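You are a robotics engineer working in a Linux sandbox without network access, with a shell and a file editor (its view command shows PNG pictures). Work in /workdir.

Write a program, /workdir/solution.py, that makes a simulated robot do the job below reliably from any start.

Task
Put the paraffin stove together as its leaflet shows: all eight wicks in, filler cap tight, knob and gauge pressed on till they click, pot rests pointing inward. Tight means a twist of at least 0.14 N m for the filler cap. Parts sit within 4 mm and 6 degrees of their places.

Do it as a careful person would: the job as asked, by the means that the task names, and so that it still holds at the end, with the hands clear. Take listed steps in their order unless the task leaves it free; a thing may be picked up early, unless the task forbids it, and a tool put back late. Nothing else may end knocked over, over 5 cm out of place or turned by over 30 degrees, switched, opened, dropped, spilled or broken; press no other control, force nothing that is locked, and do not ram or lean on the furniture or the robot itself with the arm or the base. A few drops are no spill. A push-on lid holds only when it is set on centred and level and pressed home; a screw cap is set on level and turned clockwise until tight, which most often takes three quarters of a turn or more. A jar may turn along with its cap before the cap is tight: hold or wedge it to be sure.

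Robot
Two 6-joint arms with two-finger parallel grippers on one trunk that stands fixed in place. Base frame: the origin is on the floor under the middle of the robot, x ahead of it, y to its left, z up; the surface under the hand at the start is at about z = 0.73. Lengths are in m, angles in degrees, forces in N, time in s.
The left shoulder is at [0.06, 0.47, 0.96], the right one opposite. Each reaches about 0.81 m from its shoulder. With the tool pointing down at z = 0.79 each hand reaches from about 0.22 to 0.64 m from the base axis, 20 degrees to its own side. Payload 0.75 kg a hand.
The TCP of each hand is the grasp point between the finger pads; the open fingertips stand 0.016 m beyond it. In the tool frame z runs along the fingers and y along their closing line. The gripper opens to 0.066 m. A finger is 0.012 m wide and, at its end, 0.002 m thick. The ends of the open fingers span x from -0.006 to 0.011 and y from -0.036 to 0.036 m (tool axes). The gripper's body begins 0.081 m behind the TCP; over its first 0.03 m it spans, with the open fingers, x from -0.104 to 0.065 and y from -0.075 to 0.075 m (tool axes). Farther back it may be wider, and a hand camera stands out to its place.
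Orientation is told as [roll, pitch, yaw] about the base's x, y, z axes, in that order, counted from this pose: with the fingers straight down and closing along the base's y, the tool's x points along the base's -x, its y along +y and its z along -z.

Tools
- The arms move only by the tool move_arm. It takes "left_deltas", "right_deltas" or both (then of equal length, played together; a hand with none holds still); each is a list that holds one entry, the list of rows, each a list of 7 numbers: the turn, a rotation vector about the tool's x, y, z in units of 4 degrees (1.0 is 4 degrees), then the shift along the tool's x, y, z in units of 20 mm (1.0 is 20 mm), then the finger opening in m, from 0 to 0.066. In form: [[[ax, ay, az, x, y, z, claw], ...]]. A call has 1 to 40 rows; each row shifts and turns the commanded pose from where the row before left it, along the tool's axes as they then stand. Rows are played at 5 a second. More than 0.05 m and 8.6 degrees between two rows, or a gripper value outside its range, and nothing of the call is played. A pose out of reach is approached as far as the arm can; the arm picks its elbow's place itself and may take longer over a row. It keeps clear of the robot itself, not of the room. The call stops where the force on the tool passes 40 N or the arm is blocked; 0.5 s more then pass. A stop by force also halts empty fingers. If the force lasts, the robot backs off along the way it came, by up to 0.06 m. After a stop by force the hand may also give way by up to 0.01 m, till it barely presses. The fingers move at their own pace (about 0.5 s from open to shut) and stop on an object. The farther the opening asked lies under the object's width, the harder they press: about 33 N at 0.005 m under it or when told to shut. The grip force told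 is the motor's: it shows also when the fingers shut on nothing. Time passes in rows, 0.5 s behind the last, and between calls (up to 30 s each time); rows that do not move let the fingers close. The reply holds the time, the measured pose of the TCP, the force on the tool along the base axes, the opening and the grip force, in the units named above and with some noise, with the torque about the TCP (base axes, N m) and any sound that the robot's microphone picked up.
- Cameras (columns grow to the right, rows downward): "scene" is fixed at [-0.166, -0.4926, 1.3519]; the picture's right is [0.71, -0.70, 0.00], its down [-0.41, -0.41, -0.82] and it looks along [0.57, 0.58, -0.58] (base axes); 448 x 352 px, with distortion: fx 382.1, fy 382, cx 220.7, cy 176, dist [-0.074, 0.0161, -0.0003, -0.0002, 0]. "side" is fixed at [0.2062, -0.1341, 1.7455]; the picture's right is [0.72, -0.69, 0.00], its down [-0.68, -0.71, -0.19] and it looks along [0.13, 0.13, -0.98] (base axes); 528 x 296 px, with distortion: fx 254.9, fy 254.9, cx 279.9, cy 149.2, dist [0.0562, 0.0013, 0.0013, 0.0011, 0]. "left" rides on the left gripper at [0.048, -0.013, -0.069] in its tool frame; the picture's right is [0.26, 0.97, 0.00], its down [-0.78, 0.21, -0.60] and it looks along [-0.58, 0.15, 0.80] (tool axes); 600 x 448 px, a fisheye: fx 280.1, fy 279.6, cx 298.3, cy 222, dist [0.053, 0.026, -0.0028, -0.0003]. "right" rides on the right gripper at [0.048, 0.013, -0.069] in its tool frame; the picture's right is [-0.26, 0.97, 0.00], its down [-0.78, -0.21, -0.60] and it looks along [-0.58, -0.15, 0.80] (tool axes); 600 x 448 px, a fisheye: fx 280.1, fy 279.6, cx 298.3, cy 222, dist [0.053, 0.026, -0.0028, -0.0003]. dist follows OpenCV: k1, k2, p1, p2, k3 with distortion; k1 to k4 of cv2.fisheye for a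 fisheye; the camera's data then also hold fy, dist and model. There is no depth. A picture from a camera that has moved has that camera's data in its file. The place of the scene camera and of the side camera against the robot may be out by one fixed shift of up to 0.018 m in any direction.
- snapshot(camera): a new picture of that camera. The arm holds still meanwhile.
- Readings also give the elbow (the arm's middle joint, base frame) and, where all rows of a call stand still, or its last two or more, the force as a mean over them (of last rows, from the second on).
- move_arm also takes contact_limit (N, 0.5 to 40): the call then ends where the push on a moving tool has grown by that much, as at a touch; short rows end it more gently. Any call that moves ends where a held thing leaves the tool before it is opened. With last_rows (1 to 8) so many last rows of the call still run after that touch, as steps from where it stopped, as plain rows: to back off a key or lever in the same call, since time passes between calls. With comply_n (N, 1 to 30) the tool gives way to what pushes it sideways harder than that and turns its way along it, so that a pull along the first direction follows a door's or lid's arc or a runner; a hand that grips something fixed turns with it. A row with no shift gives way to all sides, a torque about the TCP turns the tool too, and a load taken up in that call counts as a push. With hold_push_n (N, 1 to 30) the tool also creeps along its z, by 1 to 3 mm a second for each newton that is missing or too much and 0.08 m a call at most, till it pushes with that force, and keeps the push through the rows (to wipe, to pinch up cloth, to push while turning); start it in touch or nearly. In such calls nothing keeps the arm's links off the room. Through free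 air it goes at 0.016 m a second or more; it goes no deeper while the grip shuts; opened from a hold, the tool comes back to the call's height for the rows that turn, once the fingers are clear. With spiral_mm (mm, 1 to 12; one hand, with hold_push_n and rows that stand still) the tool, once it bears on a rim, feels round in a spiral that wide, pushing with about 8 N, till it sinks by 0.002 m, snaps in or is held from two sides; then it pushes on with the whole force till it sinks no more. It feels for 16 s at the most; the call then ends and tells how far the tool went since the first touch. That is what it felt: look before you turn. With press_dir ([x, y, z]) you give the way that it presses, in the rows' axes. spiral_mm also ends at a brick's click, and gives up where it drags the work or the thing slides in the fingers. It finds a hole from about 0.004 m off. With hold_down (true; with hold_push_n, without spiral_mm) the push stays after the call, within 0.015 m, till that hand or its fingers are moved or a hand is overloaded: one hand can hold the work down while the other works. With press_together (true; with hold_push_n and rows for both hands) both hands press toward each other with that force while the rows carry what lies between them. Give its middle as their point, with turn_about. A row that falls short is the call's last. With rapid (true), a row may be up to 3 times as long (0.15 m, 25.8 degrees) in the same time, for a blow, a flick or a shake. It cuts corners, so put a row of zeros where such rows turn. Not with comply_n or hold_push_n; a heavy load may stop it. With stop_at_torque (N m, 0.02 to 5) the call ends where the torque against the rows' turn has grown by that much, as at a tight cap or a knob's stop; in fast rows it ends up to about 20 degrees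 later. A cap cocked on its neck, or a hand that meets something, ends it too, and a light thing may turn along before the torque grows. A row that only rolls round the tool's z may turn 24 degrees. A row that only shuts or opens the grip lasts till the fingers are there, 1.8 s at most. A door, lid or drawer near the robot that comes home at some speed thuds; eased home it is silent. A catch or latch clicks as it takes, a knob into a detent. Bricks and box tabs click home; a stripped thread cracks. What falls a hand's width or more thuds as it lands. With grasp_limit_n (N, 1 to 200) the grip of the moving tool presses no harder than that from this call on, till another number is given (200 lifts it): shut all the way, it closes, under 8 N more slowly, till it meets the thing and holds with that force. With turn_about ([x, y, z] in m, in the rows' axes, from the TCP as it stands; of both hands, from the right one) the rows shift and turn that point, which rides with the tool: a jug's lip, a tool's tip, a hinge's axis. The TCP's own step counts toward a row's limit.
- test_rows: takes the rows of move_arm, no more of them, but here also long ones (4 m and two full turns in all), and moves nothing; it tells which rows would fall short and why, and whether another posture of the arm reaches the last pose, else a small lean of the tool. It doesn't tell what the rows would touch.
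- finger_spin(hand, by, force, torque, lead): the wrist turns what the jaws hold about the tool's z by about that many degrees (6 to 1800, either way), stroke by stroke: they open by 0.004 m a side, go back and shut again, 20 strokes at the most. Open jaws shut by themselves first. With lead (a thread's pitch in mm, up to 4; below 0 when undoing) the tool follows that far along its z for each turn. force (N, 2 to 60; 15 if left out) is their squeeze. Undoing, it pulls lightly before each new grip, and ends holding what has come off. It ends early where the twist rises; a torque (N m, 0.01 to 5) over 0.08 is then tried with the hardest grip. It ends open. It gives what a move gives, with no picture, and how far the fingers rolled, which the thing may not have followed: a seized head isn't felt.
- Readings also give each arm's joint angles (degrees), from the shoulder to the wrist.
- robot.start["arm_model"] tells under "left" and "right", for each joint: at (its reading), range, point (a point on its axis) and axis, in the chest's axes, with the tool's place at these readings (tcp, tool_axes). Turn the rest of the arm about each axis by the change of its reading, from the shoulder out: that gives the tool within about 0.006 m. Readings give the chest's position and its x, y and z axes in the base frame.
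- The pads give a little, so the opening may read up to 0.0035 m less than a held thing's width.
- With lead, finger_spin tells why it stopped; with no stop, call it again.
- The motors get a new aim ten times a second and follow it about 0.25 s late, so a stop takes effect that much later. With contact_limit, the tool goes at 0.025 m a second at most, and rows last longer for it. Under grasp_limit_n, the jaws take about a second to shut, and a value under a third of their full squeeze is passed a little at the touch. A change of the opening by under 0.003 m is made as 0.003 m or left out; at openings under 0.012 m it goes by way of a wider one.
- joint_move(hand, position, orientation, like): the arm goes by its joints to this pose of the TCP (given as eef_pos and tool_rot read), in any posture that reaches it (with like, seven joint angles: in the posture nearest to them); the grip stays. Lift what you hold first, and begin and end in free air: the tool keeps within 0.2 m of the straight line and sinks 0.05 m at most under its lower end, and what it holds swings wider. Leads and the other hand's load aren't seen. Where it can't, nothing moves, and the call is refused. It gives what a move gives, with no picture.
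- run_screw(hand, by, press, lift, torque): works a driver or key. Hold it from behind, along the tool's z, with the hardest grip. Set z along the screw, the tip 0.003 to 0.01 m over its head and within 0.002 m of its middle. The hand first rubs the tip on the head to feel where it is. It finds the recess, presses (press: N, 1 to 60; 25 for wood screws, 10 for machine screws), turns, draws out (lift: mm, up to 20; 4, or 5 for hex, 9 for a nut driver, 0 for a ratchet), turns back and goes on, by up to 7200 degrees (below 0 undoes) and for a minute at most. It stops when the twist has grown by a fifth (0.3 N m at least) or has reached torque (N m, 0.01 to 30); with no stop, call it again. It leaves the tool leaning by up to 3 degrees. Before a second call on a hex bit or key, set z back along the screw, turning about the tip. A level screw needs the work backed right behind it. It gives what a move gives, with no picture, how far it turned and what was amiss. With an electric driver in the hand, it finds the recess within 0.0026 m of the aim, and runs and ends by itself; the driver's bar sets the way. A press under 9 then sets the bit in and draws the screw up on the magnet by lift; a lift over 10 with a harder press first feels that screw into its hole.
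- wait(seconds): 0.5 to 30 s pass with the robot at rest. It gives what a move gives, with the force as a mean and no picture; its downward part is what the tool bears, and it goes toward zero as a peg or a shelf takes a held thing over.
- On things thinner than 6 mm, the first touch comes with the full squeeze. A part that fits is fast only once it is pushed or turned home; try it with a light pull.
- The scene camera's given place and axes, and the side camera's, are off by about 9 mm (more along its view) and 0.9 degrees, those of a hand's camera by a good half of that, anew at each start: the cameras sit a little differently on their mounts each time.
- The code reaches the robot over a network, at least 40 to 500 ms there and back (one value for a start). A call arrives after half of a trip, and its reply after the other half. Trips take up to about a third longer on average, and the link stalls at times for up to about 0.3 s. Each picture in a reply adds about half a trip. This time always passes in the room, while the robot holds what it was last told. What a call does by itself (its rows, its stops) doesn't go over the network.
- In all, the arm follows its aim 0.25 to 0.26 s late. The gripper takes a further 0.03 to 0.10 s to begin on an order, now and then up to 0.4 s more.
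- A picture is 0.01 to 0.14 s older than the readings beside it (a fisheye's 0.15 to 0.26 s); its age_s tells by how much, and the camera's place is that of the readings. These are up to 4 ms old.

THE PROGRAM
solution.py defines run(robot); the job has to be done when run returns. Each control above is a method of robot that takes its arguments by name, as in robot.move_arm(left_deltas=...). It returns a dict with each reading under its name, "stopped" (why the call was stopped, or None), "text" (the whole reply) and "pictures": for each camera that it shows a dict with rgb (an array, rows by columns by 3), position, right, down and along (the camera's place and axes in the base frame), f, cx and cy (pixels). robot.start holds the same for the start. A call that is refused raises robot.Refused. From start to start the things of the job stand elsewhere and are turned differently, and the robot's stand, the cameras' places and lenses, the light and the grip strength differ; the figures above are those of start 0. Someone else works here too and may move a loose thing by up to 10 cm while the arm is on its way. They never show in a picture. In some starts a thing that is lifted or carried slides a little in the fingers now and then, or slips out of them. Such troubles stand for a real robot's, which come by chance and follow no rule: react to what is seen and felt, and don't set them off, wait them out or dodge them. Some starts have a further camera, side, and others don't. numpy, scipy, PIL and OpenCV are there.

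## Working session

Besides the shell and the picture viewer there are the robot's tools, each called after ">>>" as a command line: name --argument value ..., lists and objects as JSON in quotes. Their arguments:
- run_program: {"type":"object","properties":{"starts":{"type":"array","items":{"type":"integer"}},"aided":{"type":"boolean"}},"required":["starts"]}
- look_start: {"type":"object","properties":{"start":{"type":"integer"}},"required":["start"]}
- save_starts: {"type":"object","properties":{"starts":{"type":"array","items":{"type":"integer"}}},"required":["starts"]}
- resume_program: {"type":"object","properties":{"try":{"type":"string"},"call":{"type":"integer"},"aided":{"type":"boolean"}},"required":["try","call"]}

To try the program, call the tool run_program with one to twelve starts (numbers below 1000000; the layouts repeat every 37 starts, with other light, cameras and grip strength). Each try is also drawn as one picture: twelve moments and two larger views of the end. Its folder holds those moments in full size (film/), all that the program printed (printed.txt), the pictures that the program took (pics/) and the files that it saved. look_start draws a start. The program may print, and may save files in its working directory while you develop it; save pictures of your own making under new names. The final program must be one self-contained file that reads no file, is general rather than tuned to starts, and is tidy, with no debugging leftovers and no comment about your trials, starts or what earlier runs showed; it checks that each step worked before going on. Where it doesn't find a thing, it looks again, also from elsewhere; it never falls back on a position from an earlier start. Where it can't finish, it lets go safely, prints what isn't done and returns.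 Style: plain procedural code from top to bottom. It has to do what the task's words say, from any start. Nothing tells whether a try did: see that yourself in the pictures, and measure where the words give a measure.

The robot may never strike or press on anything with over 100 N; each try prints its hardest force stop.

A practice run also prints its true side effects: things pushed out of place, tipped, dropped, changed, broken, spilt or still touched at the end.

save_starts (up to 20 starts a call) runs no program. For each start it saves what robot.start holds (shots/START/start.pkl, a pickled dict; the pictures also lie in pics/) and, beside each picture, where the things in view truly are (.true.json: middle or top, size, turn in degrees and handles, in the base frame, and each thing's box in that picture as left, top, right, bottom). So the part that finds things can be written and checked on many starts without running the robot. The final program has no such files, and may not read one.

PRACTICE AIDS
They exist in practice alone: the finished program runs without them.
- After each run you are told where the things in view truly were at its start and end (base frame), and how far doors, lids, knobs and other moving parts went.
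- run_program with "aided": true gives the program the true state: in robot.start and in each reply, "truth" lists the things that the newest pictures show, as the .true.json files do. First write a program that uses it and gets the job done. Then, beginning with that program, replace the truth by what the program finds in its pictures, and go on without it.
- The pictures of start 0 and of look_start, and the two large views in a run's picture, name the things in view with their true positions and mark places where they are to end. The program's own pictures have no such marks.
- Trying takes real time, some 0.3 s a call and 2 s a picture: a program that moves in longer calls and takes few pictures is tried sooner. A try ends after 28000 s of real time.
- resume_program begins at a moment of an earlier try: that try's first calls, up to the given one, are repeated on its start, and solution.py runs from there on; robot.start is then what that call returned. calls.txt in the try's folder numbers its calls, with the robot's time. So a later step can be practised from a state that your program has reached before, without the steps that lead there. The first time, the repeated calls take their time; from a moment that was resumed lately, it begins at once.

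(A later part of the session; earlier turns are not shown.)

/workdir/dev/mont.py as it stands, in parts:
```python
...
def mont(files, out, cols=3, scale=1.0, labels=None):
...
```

View /workdir/v/a.png

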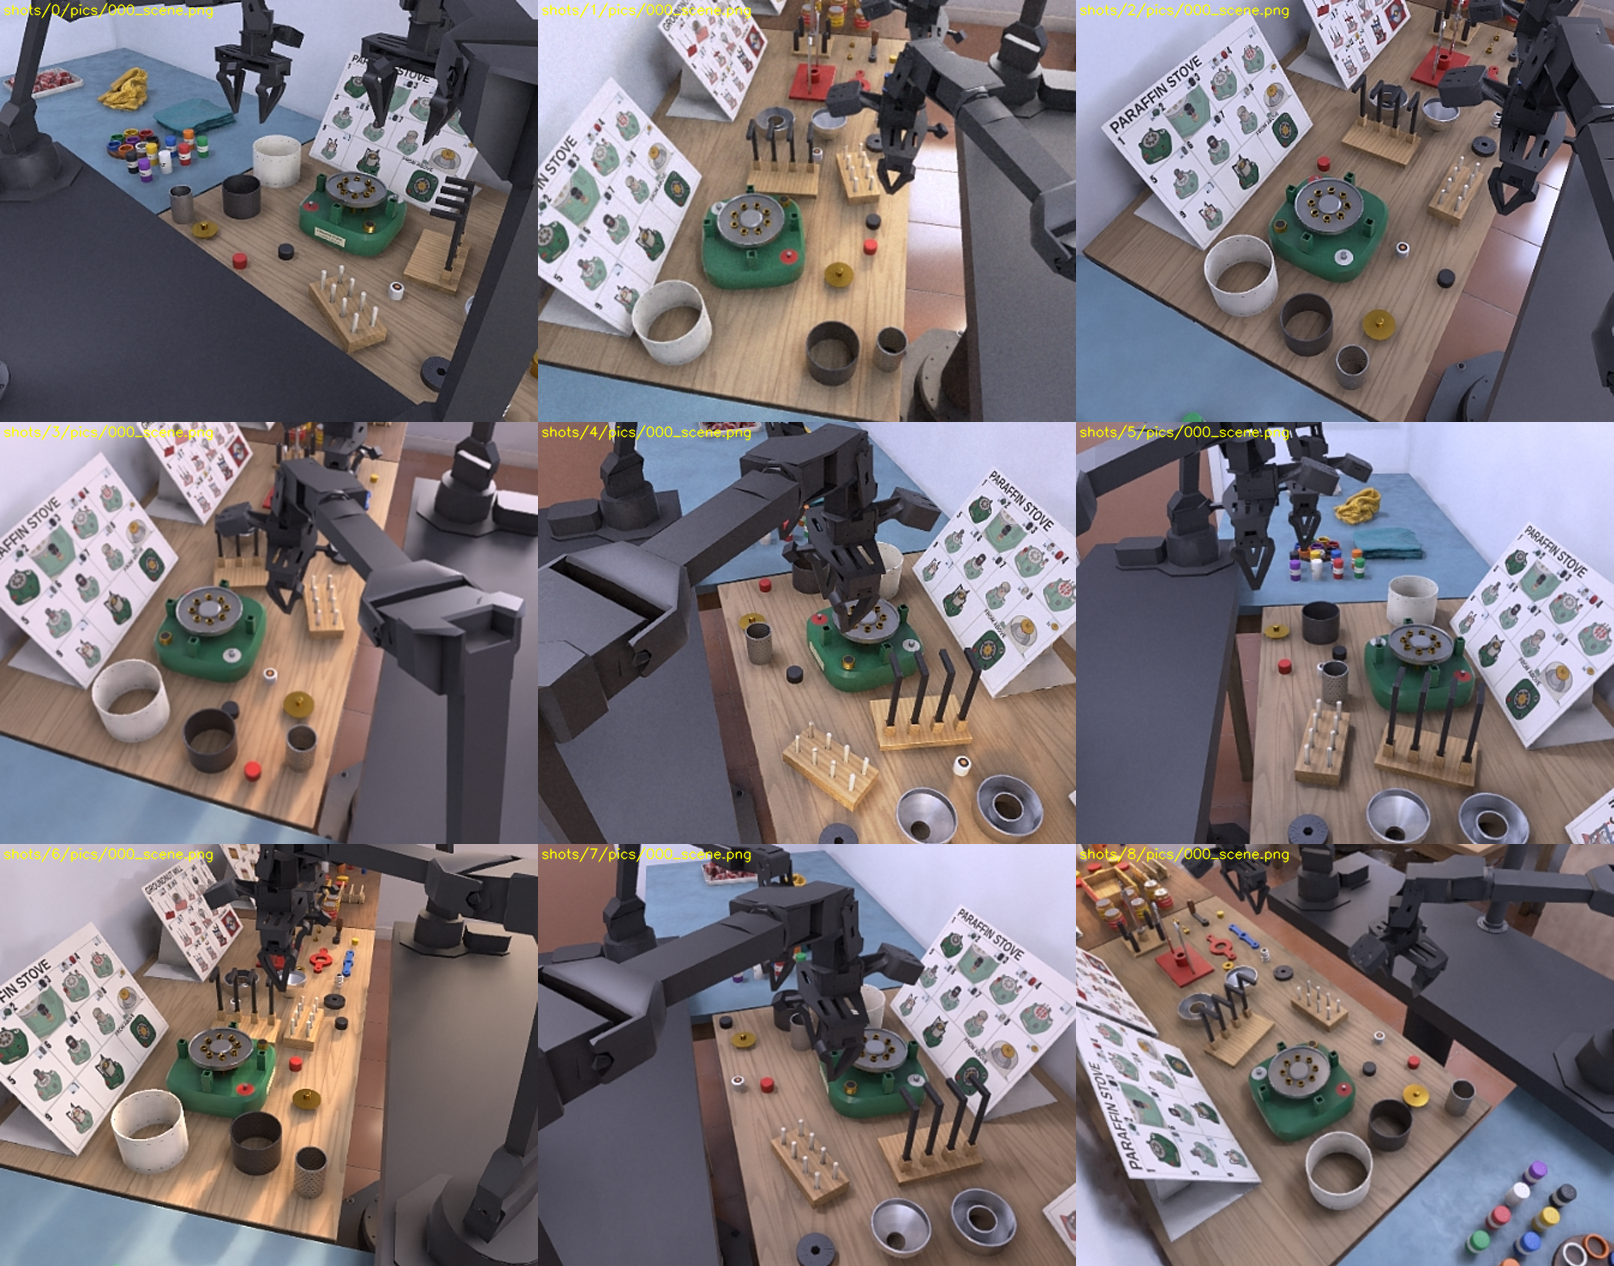

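View /workdir/v/b.png

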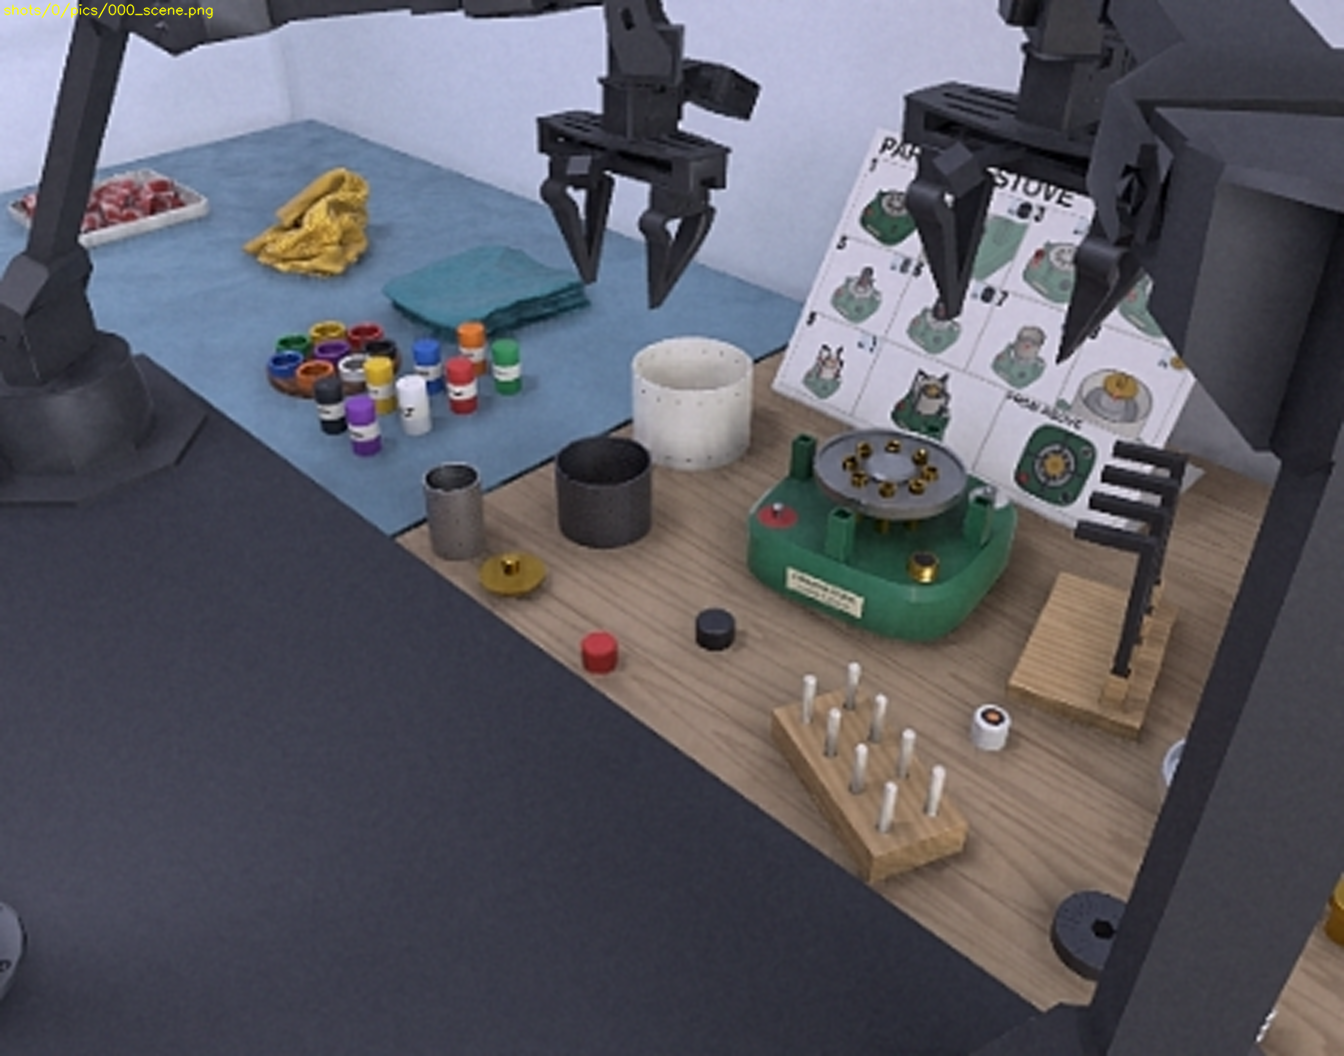

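```bash
cd /workdir; cat > solution.py <<'EOF'
import numpy as np, time, os, pickle
from scipy.spatial.transform import Rotation as Rot
R0=np.diag([-1.,1,-1])
def rpy(r): return Rot.from_euler('xyz',r,degrees=True).as_matrix()@R0
def rows(p0,Ra,p1,Rb,grip,step=0.03,ang=6):
    rv=Rot.from_matrix(Ra.T@Rb).as_rotvec()
    n=int(max(1,np.ceil(np.linalg.norm(p1-p0)/step),np.ceil(np.degrees(np.linalg.norm(rv))/ang)))
    out=[];R=Ra
    for i in range(n):
        d=R.T@((p1-p0)/n)
        out.append([*(np.degrees(rv/n)/4),*(d/0.02),grip])
        R=R@Rot.from_rotvec(rv/n).as_matrix()
    return [[float(x) for x in r] for r in out]
def run(robot):
    print(os.getcwd(), os.listdir('.'), dir(robot))
    s=robot.start
    cmd={h:(np.array(s[h+'_eef_pos']),rpy(s[h+'_tool_rot'])) for h in ('left','right')}
    def go(h,p,r,g=0.066):
        t=time.time()
        p=np.array(p,float);R=rpy(r)
        rep=robot.move_arm(**{h+'_deltas':[rows(*cmd[h],p,R,g)]})
        cmd[h]=(p,R)
        print('GO',h,p,r,'->',rep[h+'_eef_pos'],rep[h+'_tool_rot'],list(rep['pictures']),round(time.time()-t,2))
        return rep
    def snap(c):
        t=time.time()
        r=robot.snapshot(camera=c); print('snap',c,round(time.time()-t,2),list(r['pictures'])); return r
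    r=go('right',[0.3,-0.35,1.1],[0,0,0])
    print(r['text']); print({k:v for k,v in r.items() if k not in('text','pictures')})
    r=go('left',[0.5,0.05,1.05],[0,-20,0]); r=snap('left'); print(r['text'])
    go('left',[0.62,0.10,1.02],[0,-20,0]); snap('left')
    go('left',[0.62,-0.02,1.02],[0,-20,0]); snap('left')
    go('left',[0.68,0.10,0.96],[0,-20,0]); snap('left')
    go('left',[0.68,0.0,0.96],[0,-20,0]); snap('left')
    go('left',[0.56,-0.045,0.95],[0,0,0]); snap('left')
    go('left',[0.56,-0.045,0.88],[0,0,0]); snap('left')
    go('left',[0.56,-0.045,0.88],[0,0,0],0.0); snap('left')
EOF
```

```text
(no output)
```

>>> run_program --starts '[0]' --aided true

```text
start 0: the program ran to its end; ended at 15 s after 17 calls; force stops 0; side effects: none; picture: runs/004_start0/film.png
truly, at the start (base frame, m): stove tank middle [0.543, -0.045, 0.78], turned -81.0 degrees; stove wick middle [0.316, -0.146, 0.767], turned -22.0 degrees; stove wick middle [0.349, -0.16, 0.767], turned -22.0 degrees; stove wick middle [0.302, -0.179, 0.767], turned -22.0 degrees; stove wick middle [0.335, -0.193, 0.767], turned -22.0 degrees; stove wick middle [0.288, -0.212, 0.767], turned -22.0 degrees; stove wick middle [0.322, -0.226, 0.767], turned -22.0 degrees; stove wick middle [0.275, -0.246, 0.767], turned -22.0 degrees; stove wick middle [0.308, -0.259, 0.767], turned -22.0 degrees; inner sleeve middle [0.288, 0.235, 0.767], turned -102.0 degrees; outer sleeve middle [0.408, 0.17, 0.764], turned 109.0 degrees; heat shield middle [0.574, 0.218, 0.774], turned -134.0 degrees; flame spreader middle [0.288, 0.158, 0.743], turned -2.0 degrees; pot rest middle [0.498, -0.266, 0.819], turned -75.0 degrees; pot rest middle [0.539, -0.255, 0.819], turned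 -75.0 degrees; pot rest middle [0.579, -0.243, 0.819], turned -75.0 degrees
truly, at the end (base frame, m): stove tank middle [0.543, -0.045, 0.78], turned -81.0 degrees; stove wick middle [0.316, -0.146, 0.767], turned -22.0 degrees; stove wick middle [0.349, -0.16, 0.767], turned -22.0 degrees; stove wick middle [0.302, -0.179, 0.767], turned -22.0 degrees; stove wick middle [0.335, -0.193, 0.767], turned -22.0 degrees; stove wick middle [0.288, -0.212, 0.767], turned -22.0 degrees; stove wick middle [0.322, -0.226, 0.767], turned -22.0 degrees; stove wick middle [0.275, -0.246, 0.767], turned -22.0 degrees; stove wick middle [0.308, -0.259, 0.767], turned -22.0 degrees; inner sleeve middle [0.288, 0.235, 0.767], turned -102.0 degrees; outer sleeve middle [0.408, 0.17, 0.764], turned 109.0 degrees; heat shield middle [0.574, 0.218, 0.774], turned -134.0 degrees; flame spreader middle [0.288, 0.158, 0.743], turned -2.0 degrees; pot rest middle [0.498, -0.266, 0.819], turned -75.0 degrees; pot rest middle [0.539, -0.255, 0.819], turned -75.0 degrees; pot rest middle [0.579, -0.243, 0.819], turned -75.0 degrees
wick', 'centre': [0.288, -0.212, 0.767], 'size': [0.008, 0.008, 0.062], 'yaw': -22.0, 'tilt': 0, 'foot_top_z': [0.736, 0.798]}, {'name': 'stove wick', 'centre': [0.322, -0.226, 0.767], 'size': [0.008, 0.008, 0.062], 'yaw': -22.0, 'tilt': 0, 'foot_top_z': [0.736, 0.798]}, {'name': 'stove wick', 'centre': [0.275, -0.246, 0.767], 'size': [0.008, 0.008, 0.062], 'yaw': -22.0, 'tilt': 0, 'foot_top_z': [0.736, 0.798]}, {'name': 'stove wick', 'centre': [0.308, -0.259, 0.767], 'size': [0.008, 0.008, 0.062], 'yaw': -22.0, 'tilt': 0, 'foot_top_z': [0.736, 0.798]}, {'name': 'inner sleeve', 'centre': [0.288, 0.235, 0.767], 'size': [0.051, 0.051, 0.074], 'yaw': -102.0, 'tilt':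 0, 'foot_top_z': [0.73, 0.804]}, {'name': 'outer sleeve', 'centre': [0.408, 0.17, 0.764], 'size': [0.089, 0.089, 0.068], 'yaw': 109.0, 'tilt': 0, 'foot_top_z': [0.73, 0.798]}, {'name': 'heat shield', 'centre': [0.574, 0.218, 0.774], 'size': [0.121, 0.121, 0.088], 'yaw': -134.0, 'tilt': 0, 'foot_top_z': [0.73, 0.818]}, {'name': 'flame spreader', 'centre': [0.288, 0.158, 0.743], 'size': [0.058, 0.058, 0.026], 'yaw': -2.0, 'tilt': 0, 'foot_top_z': [0.73, 0.756]}, {'name': 'pot rest', 'centre': [0.498, -0.266, 0.819], 'size': [0.055, 0.01, 0.148], 'yaw': -75.0, 'tilt': 3, 'foot_top_z': [0.744, 0.894]}, {'name': 'pot rest', 'centre': [0.539, -0.255, 0.819], 'size': [0.055, 0.01, 0.148], 'yaw': -75.0, 'tilt': 3, 'foot_top_z': [0.744, 0.894]}, {'name': 'pot rest', 'centre': [0.579, -0.243, 0.819], 'size': [0.055, 0.01, 0.148], 'yaw': -75.0, 'tilt': 3, 'foot_top_z': [0.744, 0.894]}]}
GO left [0.5  0.05 1.05] [0, -20, 0] -> [0.4492, 0.0561, 1.0475] [-0.5, -13.6, -0.2] [] 0.91
snap left 0.88 ['left']
taken
GO left [0.62 0.1  1.02] [0, -20, 0] -> [0.4635, 0.0646, 1.0419] [-0.4, -13.7, 0.0] [] 0.61
snap left 0.75 ['left']
GO left [ 0.62 -0.02  1.02] [0, -20, 0] -> [0.4641, 0.0643, 1.0389] [-0.2, -13.6, 0.0] [] 0.75
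snap left 0.85 ['left']
GO left [0.68 0.1  0.96] [0, -20, 0] -> [0.518, 0.1817, 0.9562] [0.7, -12.1, -0.1] [] 0.95
snap left 0.96 ['left']
GO left [0.68 0.   0.96] [0, -20, 0] -> [0.5179, 0.0839, 0.9713] [-0.2, -13.4, -0.2] [] 0.83
snap left 0.89 ['left']
GO left [ 0.56  -0.045  0.95 ] [0, 0, 0] -> [0.4011, 0.0396, 0.9763] [0.2, 6.0, 0.1] [] 0.97
snap left 0.96 ['left']
GO left [ 0.56  -0.045  0.88 ] [0, 0, 0] -> [0.3916, 0.0393, 0.8886] [1.4, 7.6, 0.6] [] 0.72
snap left 0.83 ['left']
GO left [ 0.56  -0.045  0.88 ] [0, 0, 0] -> [0.3912, 0.0397, 0.888] [1.3, 7.5, 0.2] [] 0.68
snap left 0.8 ['left']
```

```bash
cd /workdir; ls -R runs/004_start0 | head -60; cut -c1-900 runs/004_start0/printed.txt | head -40; cat runs/004_start0/calls.txt | cut -c1-300
```

```text
runs/004_start0:
calls.txt
film
film.png
pics
printed.txt
solution.py

runs/004_start0/film:
00_0s.png
01_0s.png
02_6s.png
03_6s.png
04_6s.png
05_6s.png
06_12s.png
07_12s.png
08_12s.png
09_12s.png
10_15s.png
11_15s.png

runs/004_start0/pics:
000_left.json
000_left.png
000_right.json
000_right.png
000_scene.json
000_scene.png
000_side.json
000_side.png
003_left.json
003_left.png
005_left.json
005_left.png
008_left.json
008_left.png
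010_left.json
010_left.png
012_left.json
012_left.png
015_left.json
015_left.png
017_left.json
017_left.png
019_left.json
019_left.png
/workdir/runs/004_start0 ['.link', 'solution.py', 'printed.txt', 'pics'] ['Refused', '__class__', '__delattr__', '__dict__', '__dir__', '__doc__', '__eq__', '__firstlineno__', '__format__', '__ge__', '__getattr__', '__getattribute__', '__getstate__', '__gt__', '__hash__', '__init__', '__init_subclass__', '__le__', '__lt__', '__module__', '__ne__', '__new__', '__reduce__', '__reduce_ex__', '__repr__', '__setattr__', '__sizeof__', '__static_attributes__', '__str__', '__subclasshook__', '__weakref__', '_answer', '_n', 'start']
GO right [ 0.3  -0.35  1.1 ] [0, 0, 0] -> [0.3037, -0.3476, 1.0971] [-0.1, 0.3, -0.2] [] 0.91
clock: 1.6
left_eef_pos: [0.3476, 0.0675, 1.0233]
left_tool_rot: [0.7, 0.5, -0.1]
left_wrist_force: [2.2, -1.6, 1.9]
left_ft_torque: [0.08, 0.07, -0.01]
left_grip_width: 0.0659
left_grip_force: 0.1
left_joint angles: [54.4, 29.5, 0.0, 54.6, 0.1, 96.8, 54.3]
left_elbow: [0.1759, 0.3082, 1.1921]
right_eef_pos: [0.3037, -0.3476, 1.0971]
right_tool_rot: [-0.1, 0.3, -0.2]
right_wrist_force: [3.7, 2.7, 3.1]
right_ft_torque: [0.02, -0.06, 0.02]
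right_grip_width: 0.0659
right_grip_force: 0.0
right_joint angles: [26.7, -15.8, 0.0, 99.7, 0.0, 96.5, 26.9]
right_elbow: [0.038, -0.4807, 1.2649]
right joints allow a turn about the tool's z of: [140.0, -200.0]
chest position: [-0.0, -0.0, 0.96]
chest axes: [[1.0, 0.0, 0.0], [0.0, 1.0, 0.0], [0.0, 0.0, 1.0]]
{'stopped': None, 'clock': 1.6, 'left_eef_pos': [0.3476, 0.0675, 1.0233], 'left_tool_rot': [0.7, 0.5, -0.1], 'left_wrist_force': [2.2, -1.6, 1.9], 'left_ft_torque': [0.08, 0.07, -0.01], 'left_grip_width': 0.0659, 'left_grip_force': 0.1, 'left_joint angles': [54.4, 29.5, 0.0, 54.6, 0.1, 96.8, 54.3], 'left_elbow': [0.1759, 0.3082, 1.1921], 'right_eef_pos': [0.3037, -0.3476, 1.0971], 'right_tool_rot': [-0.1, 0.3, -0.2], 'right_wrist_force': [3.7, 2.7, 3.1], 'right_ft_torque': [0.02, -0.06, 0.02], 'right_grip_width': 0.0659, 'right_grip_force': 0.0, 'right_joint angles': [26.7, -15.8, 0.0, 99.7, 0.0, 96.5, 26.9], 'right_elbow': [0.038, -0.4807, 1.2649], "right joints allow a turn about the tool's z of": [140.0, -200.0], 'chest position': [-0.0, -0.0, 0.96], 'chest axes': [[1.0, 0.0, 0.0], [0.0, 1.0, 0.0], [0.0, 0.0, 1.0]], 'truth': [{'name': 'stove tank', 'centre': [0.543, -0.045, 0.78], 'si
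GO left [0.5  0.05 1.05] [0, -20, 0] -> [0.4492, 0.0561, 1.0475] [-0.5, -13.6, -0.2] [] 0.91
snap left 0.88 ['left']
taken
GO left [0.62 0.1  1.02] [0, -20, 0] -> [0.4635, 0.0646, 1.0419] [-0.4, -13.7, 0.0] [] 0.61
snap left 0.75 ['left']
GO left [ 0.62 -0.02  1.02] [0, -20, 0] -> [0.4641, 0.0643, 1.0389] [-0.2, -13.6, 0.0] [] 0.75
snap left 0.85 ['left']
GO left [0.68 0.1  0.96] [0, -20, 0] -> [0.518, 0.1817, 0.9562] [0.7, -12.1, -0.1] [] 0.95
snap left 0.96 ['left']
GO left [0.68 0.   0.96] [0, -20, 0] -> [0.5179, 0.0839, 0.9713] [-0.2, -13.4, -0.2] [] 0.83
snap left 0.89 ['left']
GO left [ 0.56  -0.045  0.95 ] [0, 0, 0] -> [0.4011, 0.0396, 0.9763] [0.2, 6.0, 0.1] [] 0.97
snap left 0.96 ['left']
GO left [ 0.56  -0.045  0.88 ] [0, 0, 0] -> [0.3916, 0.0393, 0.8886] [1.4, 7.6, 0.6] [] 0.72
snap left 0.83 ['left']
GO left [ 0.56  -0.045  0.88 ] [0, 0, 0] -> [0.3912, 0.0397, 0.888] [1.3, 7.5, 0.2] [] 0.68
snap left 0.8 ['left']
1 1.6 s move_arm
2 3.4 s move_arm
3 3.5 s snapshot
4 4.7 s move_arm
5 4.8 s snapshot
6 5.8 s move_arm
7 6.0 s snapshot
8 7.9 s move_arm
9 8.1 s snapshot
10 9.7 s move_arm
11 9.9 s snapshot
12 11.7 s move_arm
13 11.9 s snapshot
14 13.3 s move_arm
15 13.5 s snapshot
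16 14.9 s move_arm
17 15.1 s snapshot
```

View /workdir/runs/004_start0/film.png

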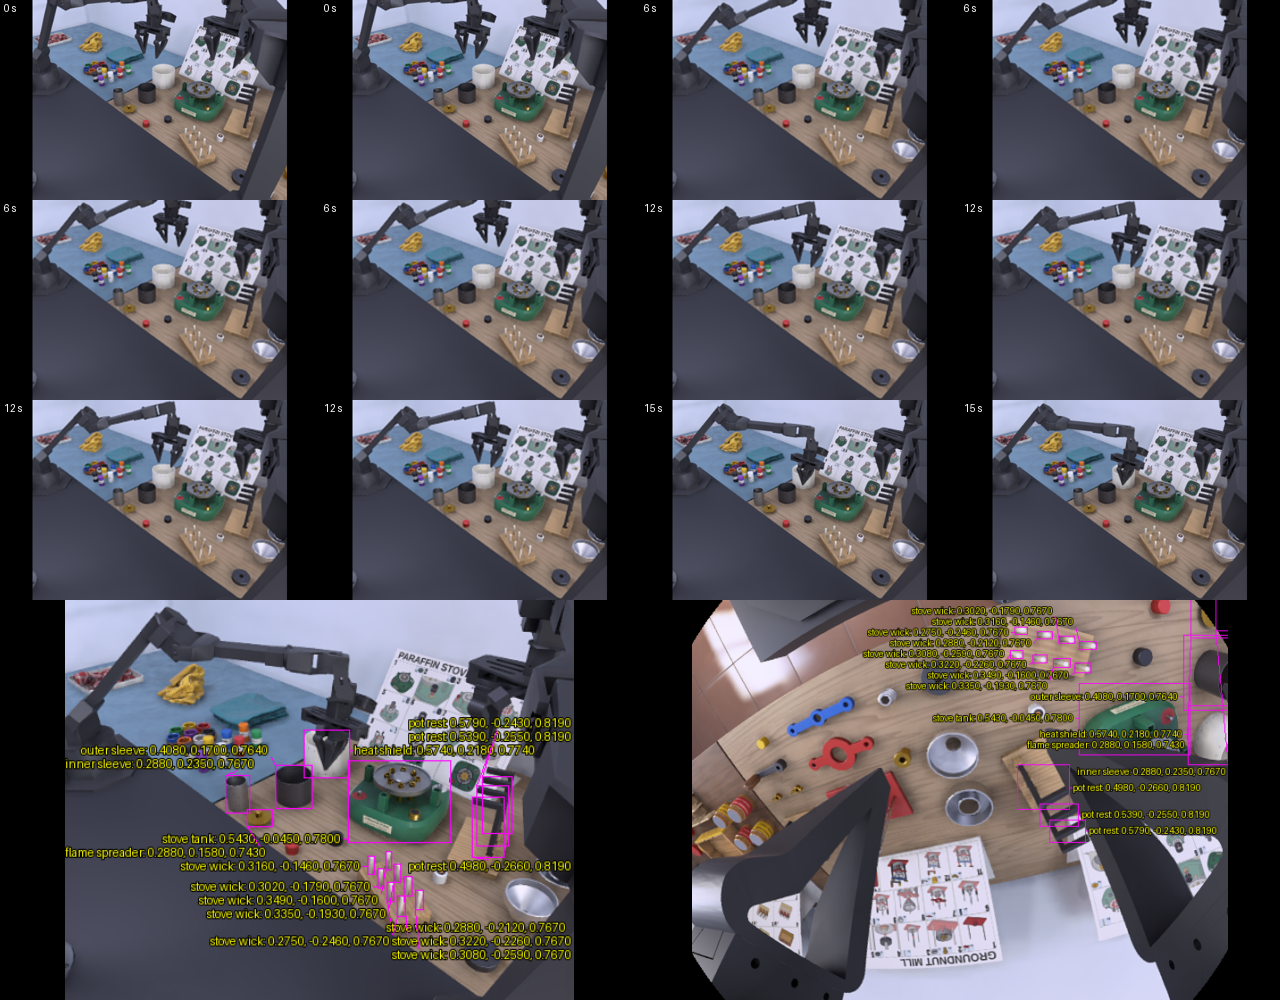

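```bash
cd /workdir; python3 - <<'EOF'
import cv2
from dev.mont import mont
fs=[cv2.rotate(cv2.imread(f'runs/004_start0/pics/{n}_left.png'),cv2.ROTATE_180) for n in ['005','010','012','019']]
mont(fs,'v/a.png',2,1.5)
EOF
```

```text
(no output)
```

View /workdir/v/a.png

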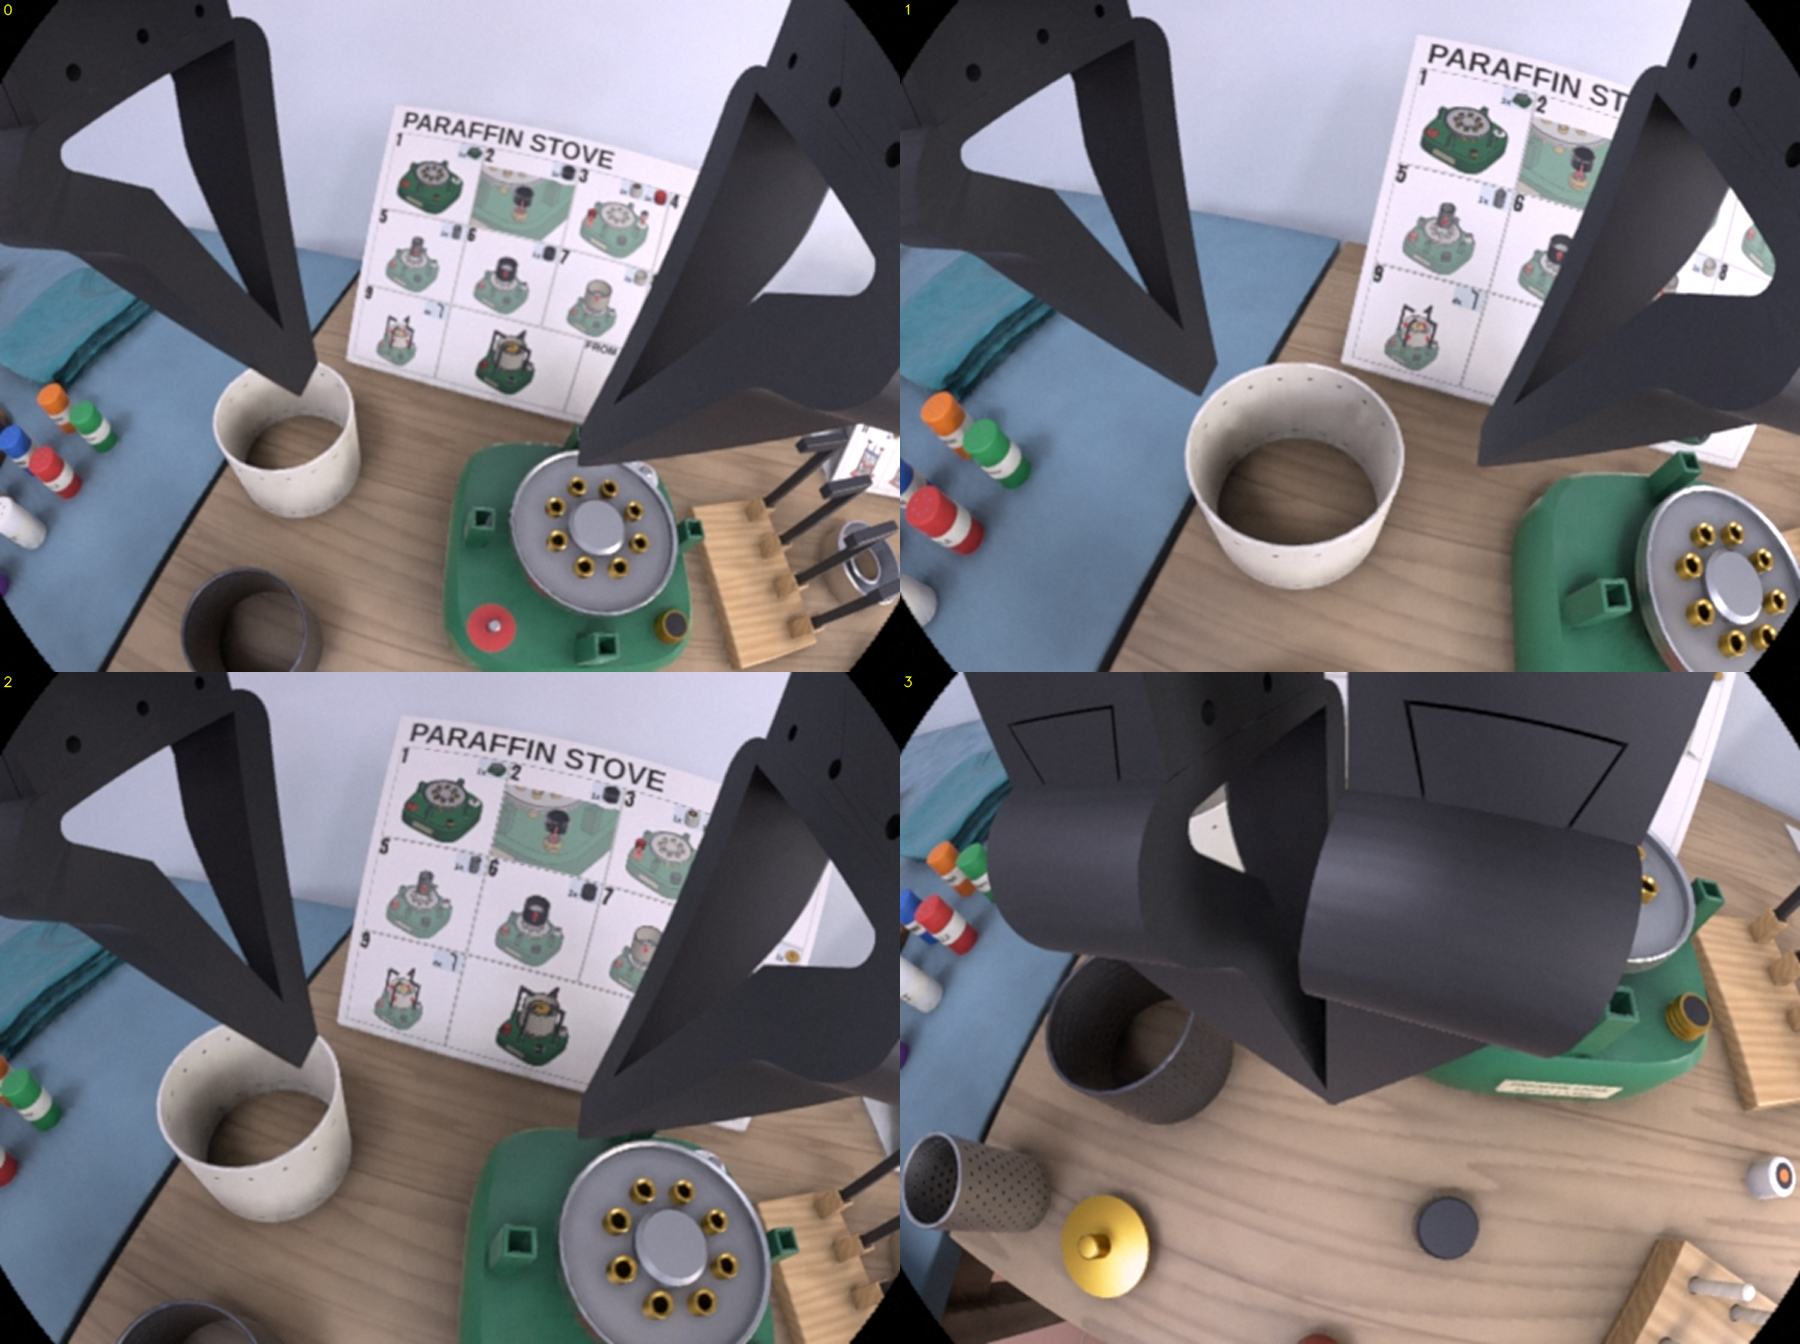

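```bash
cd /workdir; cat > dev/kin.py <<'EOF'
import numpy as np
from scipy.spatial.transform import Rotation as Rot
R0=np.diag([-1.,1,-1])
def rx(a): return Rot.from_euler('x',a,degrees=True).as_matrix()
def ry(a): return Rot.from_euler('y',a,degrees=True).as_matrix()
def rz(a): return Rot.from_euler('z',a,degrees=True).as_matrix()
def rpy(r): return Rot.from_euler('xyz',r,degrees=True).as_matrix()@R0
def to_rpy(R): return Rot.from_matrix(R@R0).as_euler('xyz',degrees=True)
SH={'left':np.array([0.06,0.47,0.96]),'right':np.array([0.06,-0.47,0.96])}
SG={'left':-1,'right':1}
TOOL=np.array([[0,0,1.],[0,1,0],[-1,0,0]])  # tool axes with all wrist joints at zero
def fk(h,q):
    s=SG[h]
    R=rz(s*q[0])@ry(q[1]); p=SH[h]+R@np.array([0.06,0,0.3])
    R=R@ry(q[3]); p=p+R@np.array([0.3,0,0])
    R=R@rx(s*q[4])@ry(q[5])@rx(s*q[6]); p=p+R@np.array([0.2,0,0])
    return p,R@TOOL
if __name__=='__main__':
    import pickle
    for s in range(4):
        st=pickle.load(open(f'/workdir/shots/{s}/start.pkl','rb'))
        for h in SH:
            m=st['arm_model'][h]
            p,R=fk(h,m['at'])
            print(h,np.round(p-st[h+'_eef_pos'],4),np.round(to_rpy(R)-st[h+'_tool_rot'],2), np.round(R.T-np.array(m['tool_axes']),3).max())
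            c=st['pictures'][h]
            Rt=np.array(m['tool_axes']).T
            print('  cam',np.round(Rt.T@(c['position']-st[h+'_eef_pos']),4),np.round(Rt.T@c['right'],4),np.round(Rt.T@c['down'],4),np.round(Rt.T@c['along'],4),c['f'],c['fy'],c['cx'],c['cy'],c['dist'],c['rgb'].shape)
EOF
python3 dev/kin.py; python3 - <<'EOF'
import pickle
for s in range(37):
    st=pickle.load(open(f'/workdir/shots/{s}/start.pkl','rb'))
    print(s,[(k,p['rgb'].shape[:2],round(p['f']),p['model'][:4]) for k,p in st['pictures'].items()], st['left_eef_pos'],st['right_eef_pos'])
EOF
```

```text
left [-0.2695  0.3769 -0.1269] [90.38 35.22 36.35] 1.017
  cam [ 0.0481 -0.013  -0.069 ] [2.563e-01 9.667e-01 3.000e-04] [-0.7759  0.2057 -0.5965] [-0.5767  0.1525  0.8026] 280.1 279.6 298.3 222.0 [ 0.053   0.026  -0.0028 -0.0003] (448, 600, 3)
right [-0.3529 -0.2905 -0.1348] [-90.38  50.27 -51.02] 1.008
  cam [ 0.0472  0.0126 -0.0694] [-2.556e-01  9.668e-01  6.000e-04] [-0.7758 -0.2048 -0.5968] [-0.5769 -0.1529  0.8025] 280.1 279.6 298.3 222.0 [ 0.053   0.026  -0.0028 -0.0003] (448, 600, 3)
left [-0.2714  0.3851 -0.122 ] [90.27 34.96 35.79] 1.012
  cam [ 0.046  -0.0122 -0.0673] [ 0.2566  0.9664 -0.0013] [-0.7758  0.2051 -0.5967] [-0.5764  0.1541  0.8024] 280.1 279.6 298.3 222.0 [ 0.053   0.026  -0.0028 -0.0003] (448, 600, 3)
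right [-0.315  -0.3778 -0.1032] [-90.46  39.57 -40.55] 1.011
  cam [ 0.048   0.0126 -0.069 ] [-0.2554  0.9669 -0.0011] [-0.7759 -0.2057 -0.5963] [-0.5768 -0.1514  0.8028] 280.1 279.6 298.3 222.0 [ 0.053   0.026  -0.0028 -0.0003] (448, 600, 3)
left [-0.218   0.3819 -0.1454] [90.2  29.57 30.27] 1.014
  cam [ 0.0475 -0.0125 -0.069 ] [2.562e-01 9.666e-01 5.000e-04] [-0.7763  0.2061 -0.5959] [-0.5761  0.1522  0.803 ] 280.1 279.6 298.3 222.0 [ 0.053   0.026  -0.0028 -0.0003] (448, 600, 3)
right [-0.301  -0.3704 -0.1176] [-90.37  38.79 -39.92] 1.009
  cam [ 0.0481  0.0128 -0.0693] [-0.2558  0.9668  0.001 ] [-0.7764 -0.2048 -0.596 ] [-0.576  -0.1531  0.803 ] 280.1 279.6 298.3 222.0 [ 0.053   0.026  -0.0028 -0.0003] (448, 600, 3)
left [-0.3086  0.424  -0.0667] [90.38 35.68 36.8 ] 1.015
  cam [ 0.0474 -0.0128 -0.0689] [0.2551 0.9668 0.0013] [-0.7765  0.2057 -0.5957] [-0.5763  0.151   0.8032] 280.1 279.6 298.3 222.0 [ 0.053   0.026  -0.0028 -0.0003] (448, 600, 3)
right [-0.321  -0.3941 -0.0876] [-90.33  39.04 -39.71] 1.009
  cam [ 0.0476  0.0134 -0.0694] [-0.2571  0.9664  0.0016] [-0.776  -0.2054 -0.5964] [-0.576  -0.1546  0.8028] 280.1 279.6 298.3 222.0 [ 0.053   0.026  -0.0028 -0.0003] (448, 600, 3)
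0 [('scene', (352, 448), 382, 'radi'), ('right', (448, 600), 280, 'fish'), ('left', (448, 600), 280, 'fish'), ('side', (296, 528), 255, 'radi')] [0.3476, 0.0678, 1.0235] [0.3454, -0.2353, 1.0956]
1 [('scene', (352, 448), 394, 'radi'), ('right', (448, 600), 280, 'fish'), ('left', (448, 600), 280, 'fish'), ('side', (296, 528), 380, 'radi')] [0.3489, 0.06, 1.0122] [0.3121, -0.1672, 1.0557]
2 [('scene', (352, 448), 398, 'radi'), ('right', (448, 600), 280, 'fish'), ('left', (448, 600), 280, 'fish'), ('side', (296, 528), 331, 'radi')] [0.2732, 0.0966, 1.086] [0.3222, -0.1461, 1.0617]
3 [('scene', (352, 448), 394, 'radi'), ('right', (448, 600), 280, 'fish'), ('left', (448, 600), 280, 'fish'), ('side', (296, 528), 408, 'radi')] [0.3452, 0.0781, 0.9714] [0.3216, -0.1485, 1.0322]
4 [('scene', (352, 448), 397, 'radi'), ('right', (448, 600), 280, 'fish'), ('left', (448, 600), 280, 'fish'), ('side', (296, 528), 267, 'radi')] [0.3462, 0.072, 1.006] [0.3519, -0.2262, 1.0569]
5 [('scene', (352, 448), 388, 'radi'), ('right', (448, 600), 280, 'fish'), ('left', (448, 600), 280, 'fish'), ('side', (296, 528), 265, 'radi')] [0.3372, 0.1089, 1.0365] [0.2678, -0.1107, 1.0757]
6 [('scene', (352, 448), 371, 'radi'), ('right', (448, 600), 280, 'fish'), ('left', (448, 600), 280, 'fish'), ('side', (296, 528), 287, 'radi')] [0.3662, 0.2032, 1.0416] [0.3821, -0.1693, 0.9728]
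7 [('scene', (352, 448), 376, 'radi'), ('right', (448, 600), 280, 'fish'), ('left', (448, 600), 280, 'fish'), ('side', (296, 528), 404, 'radi')] [0.3453, 0.0787, 0.9719] [0.3561, -0.2196, 1.0255]
8 [('scene', (352, 448), 326, 'radi'), ('right', (448, 600), 280, 'fish'), ('left', (448, 600), 280, 'fish'), ('side', (296, 528), 316, 'radi')] [0.3366, 0.1094, 1.0051] [0.4095, -0.2799, 1.0312]
9 [('scene', (352, 448), 429, 'radi'), ('right', (448, 600), 280, 'fish'), ('left', (448, 600), 280, 'fish'), ('side', (296, 528), 284, 'radi')] [0.3469, 0.0671, 1.0055] [0.4108, -0.2916, 1.022]
10 [('scene', (352, 448), 380, 'radi'), ('right', (448, 600), 280, 'fish'), ('left', (448, 600), 280, 'fish'), ('side', (296, 528), 286, 'radi')] [0.3392, 0.1019, 1.0353] [0.3099, -0.1714, 1.0842]
11 [('scene', (352, 448), 338, 'radi'), ('right', (448, 600), 280, 'fish'), ('left', (448, 600), 280, 'fish'), ('side', (296, 528), 408, 'radi')] [0.3377, 0.107, 1.0077] [0.3707, -0.1944, 1.0175]
12 [('scene', (352, 448), 439, 'radi'), ('right', (448, 600), 280, 'fish'), ('left', (448, 600), 280, 'fish'), ('side', (296, 528), 408, 'radi')] [0.3314, 0.1254, 1.0526] [0.2767, -0.0877, 1.0624]
13 [('scene', (352, 448), 320, 'radi'), ('right', (448, 600), 280, 'fish'), ('left', (448, 600), 280, 'fish'), ('side', (296, 528), 408, 'radi')] [0.3434, 0.0859, 0.9722] [0.3164, -0.1596, 1.0503]
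14 [('scene', (352, 448), 411, 'radi'), ('right', (448, 600), 280, 'fish'), ('left', (448, 600), 280, 'fish'), ('side', (296, 528), 272, 'radi')] [0.3835, 0.167, 0.973] [0.3803, -0.1733, 0.9931]
15 [('scene', (352, 448), 439, 'radi'), ('right', (448, 600), 280, 'fish'), ('left', (448, 600), 280, 'fish'), ('side', (296, 528), 379, 'radi')] [0.2735, 0.098, 1.0801] [0.319, -0.1542, 1.0676]
16 [('scene', (352, 448), 384, 'radi'), ('right', (448, 600), 280, 'fish'), ('left', (448, 600), 280, 'fish'), ('side', (296, 528), 408, 'radi')] [0.3448, 0.0793, 0.9717] [0.3454, -0.2358, 1.0789]
17 [('scene', (352, 448), 439, 'radi'), ('right', (448, 600), 280, 'fish'), ('left', (448, 600), 280, 'fish'), ('side', (296, 528), 246, 'radi')] [0.3306, 0.1283, 1.0266] [0.2725, -0.0987, 1.0841]
18 [('scene', (352, 448), 439, 'radi'), ('right', (448, 600), 280, 'fish'), ('left', (448, 600), 280, 'fish'), ('side', (296, 528), 256, 'radi')] [0.3928, 0.1426, 0.9721] [0.3257, -0.1385, 1.0438]
19 [('scene', (352, 448), 439, 'radi'), ('right', (448, 600), 280, 'fish'), ('left', (448, 600), 280, 'fish'), ('side', (296, 528), 408, 'radi')] [0.4632, 0.311, 0.998] [0.3526, -0.0251, 0.9708]
20 [('scene', (352, 448), 362, 'radi'), ('right', (448, 600), 280, 'fish'), ('left', (448, 600), 280, 'fish'), ('side', (296, 528), 270, 'radi')] [0.3284, 0.1336, 1.0368] [0.2597, -0.1279, 1.0811]
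21 [('scene', (352, 448), 302, 'radi'), ('right', (448, 600), 280, 'fish'), ('left', (448, 600), 280, 'fish'), ('side', (296, 528), 335, 'radi')] [0.3419, 0.0923, 1.0293] [0.3273, -0.1356, 1.0274]
22 [('scene', (352, 448), 387, 'radi'), ('right', (448, 600), 280, 'fish'), ('left', (448, 600), 280, 'fish'), ('side', (296, 528), 408, 'radi')] [0.3302, 0.1279, 1.0229] [0.2683, -0.1092, 1.0692]
23 [('scene', (352, 448), 375, 'radi'), ('right', (448, 600), 280, 'fish'), ('left', (448, 600), 280, 'fish'), ('side', (296, 528), 285, 'radi')] [0.3351, 0.1142, 1.0165] [0.3152, -0.1614, 1.0842]
24 [('scene', (352, 448), 376, 'radi'), ('right', (448, 600), 280, 'fish'), ('left', (448, 600), 280, 'fish'), ('side', (296, 528), 311, 'radi')] [0.3345, 0.1166, 1.0286] [0.3155, -0.1609, 1.0765]
25 [('scene', (352, 448), 354, 'radi'), ('right', (448, 600), 280, 'fish'), ('left', (448, 600), 280, 'fish'), ('side', (296, 528), 293, 'radi')] [0.3501, 0.0515, 0.9721] [0.32, -0.2692, 1.1038]
26 [('scene', (352, 448), 386, 'radi'), ('right', (448, 600), 280, 'fish'), ('left', (448, 600), 280, 'fish'), ('side', (296, 528), 287, 'radi')] [0.2706, 0.1059, 1.0842] [0.3229, -0.1452, 1.0517]
27 [('scene', (352, 448), 439, 'radi'), ('right', (448, 600), 280, 'fish'), ('left', (448, 600), 280, 'fish'), ('side', (296, 528), 268, 'radi')] [0.3451, 0.0787, 0.9719] [0.3513, -0.2268, 1.0155]
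28 [('scene', (352, 448), 351, 'radi'), ('right', (448, 600), 280, 'fish'), ('left', (448, 600), 280, 'fish'), ('side', (296, 528), 295, 'radi')] [0.2888, 0.0311, 1.0566] [0.3385, -0.3402, 0.999]
29 [('scene', (352, 448), 439, 'radi'), ('right', (448, 600), 280, 'fish'), ('left', (448, 600), 280, 'fish'), ('side', (296, 528), 243, 'radi')] [0.3848, 0.1627, 0.9731] [0.2808, -0.0698, 1.0551]
30 [('scene', (352, 448), 370, 'radi'), ('right', (448, 600), 280, 'fish'), ('left', (448, 600), 280, 'fish'), ('side', (296, 528), 326, 'radi')] [0.2666, 0.115, 1.0792] [0.3605, -0.2108, 1.0073]
31 [('scene', (352, 448), 439, 'radi'), ('right', (448, 600), 280, 'fish'), ('left', (448, 600), 280, 'fish'), ('side', (296, 528), 264, 'radi')] [0.3182, 0.156, 1.038] [0.3942, -0.139, 0.9725]
32 [('scene', (352, 448), 386, 'radi'), ('right', (448, 600), 280, 'fish'), ('left', (448, 600), 280, 'fish'), ('side', (296, 528), 280, 'radi')] [0.2771, 0.0839, 1.0778] [0.3406, -0.243, 1.0164]
33 [('scene', (352, 448), 402, 'radi'), ('right', (448, 600), 280, 'fish'), ('left', (448, 600), 280, 'fish'), ('side', (296, 528), 344, 'radi')] [0.3469, 0.2346, 1.0711] [0.344, -0.0824, 0.9719]
34 [('scene', (352, 448), 439, 'radi'), ('right', (448, 600), 280, 'fish'), ('left', (448, 600), 280, 'fish'), ('side', (296, 528), 362, 'radi')] [0.3948, 0.1377, 0.9724] [0.3353, -0.114, 1.0268]
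35 [('scene', (352, 448), 370, 'radi'), ('right', (448, 600), 280, 'fish'), ('left', (448, 600), 280, 'fish'), ('side', (296, 528), 408, 'radi')] [0.3481, 0.0646, 1.0153] [0.4264, -0.3777, 1.0523]
36 [('scene', (352, 448), 404, 'radi'), ('right', (448, 600), 280, 'fish'), ('left', (448, 600), 280, 'fish'), ('side', (296, 528), 358, 'radi')] [0.2747, 0.0943, 1.0828] [0.3133, -0.1657, 1.0981]
```

```bash
cd /workdir; sed -i 's/R=R@ry(q\[3\]);/R=R@ry(q[3]-90);/' dev/kin.py; python3 dev/kin.py | grep -v cam; python3 - <<'EOF'
import sys; sys.path.insert(0,'/workdir')
import pickle, numpy as np
from dev.mont import mont
mont([f'shots/{s}/pics/000_side.png' for s in range(12)],'v/a.png',3,1.1)
EOF
```

```text
left [ 0.0002 -0.0004 -0.0006] [-0.02  0.06 -0.07] 0.001
right [ 0.0004  0.0003 -0.0003] [-0.01  0.    0.02] 0.001
left [ 0.0004 -0.0002 -0.0006] [-0.02  0.01 -0.07] 0.001
right [ 0.0004  0.0004 -0.0004] [-0.05  0.09  0.05] 0.001
left [ 0.0003 -0.0002 -0.0003] [-0.01  0.07 -0.03] 0.001
right [ 0.0002  0.0004 -0.0003] [ 0.04 -0.    0.01] 0.001
left [ 0.0003 -0.0002 -0.0005] [ 0.    0.01 -0.02] 0.001
right [ 0.0003  0.0005 -0.0003] [-0.04  0.06  0.09] 0.001
```

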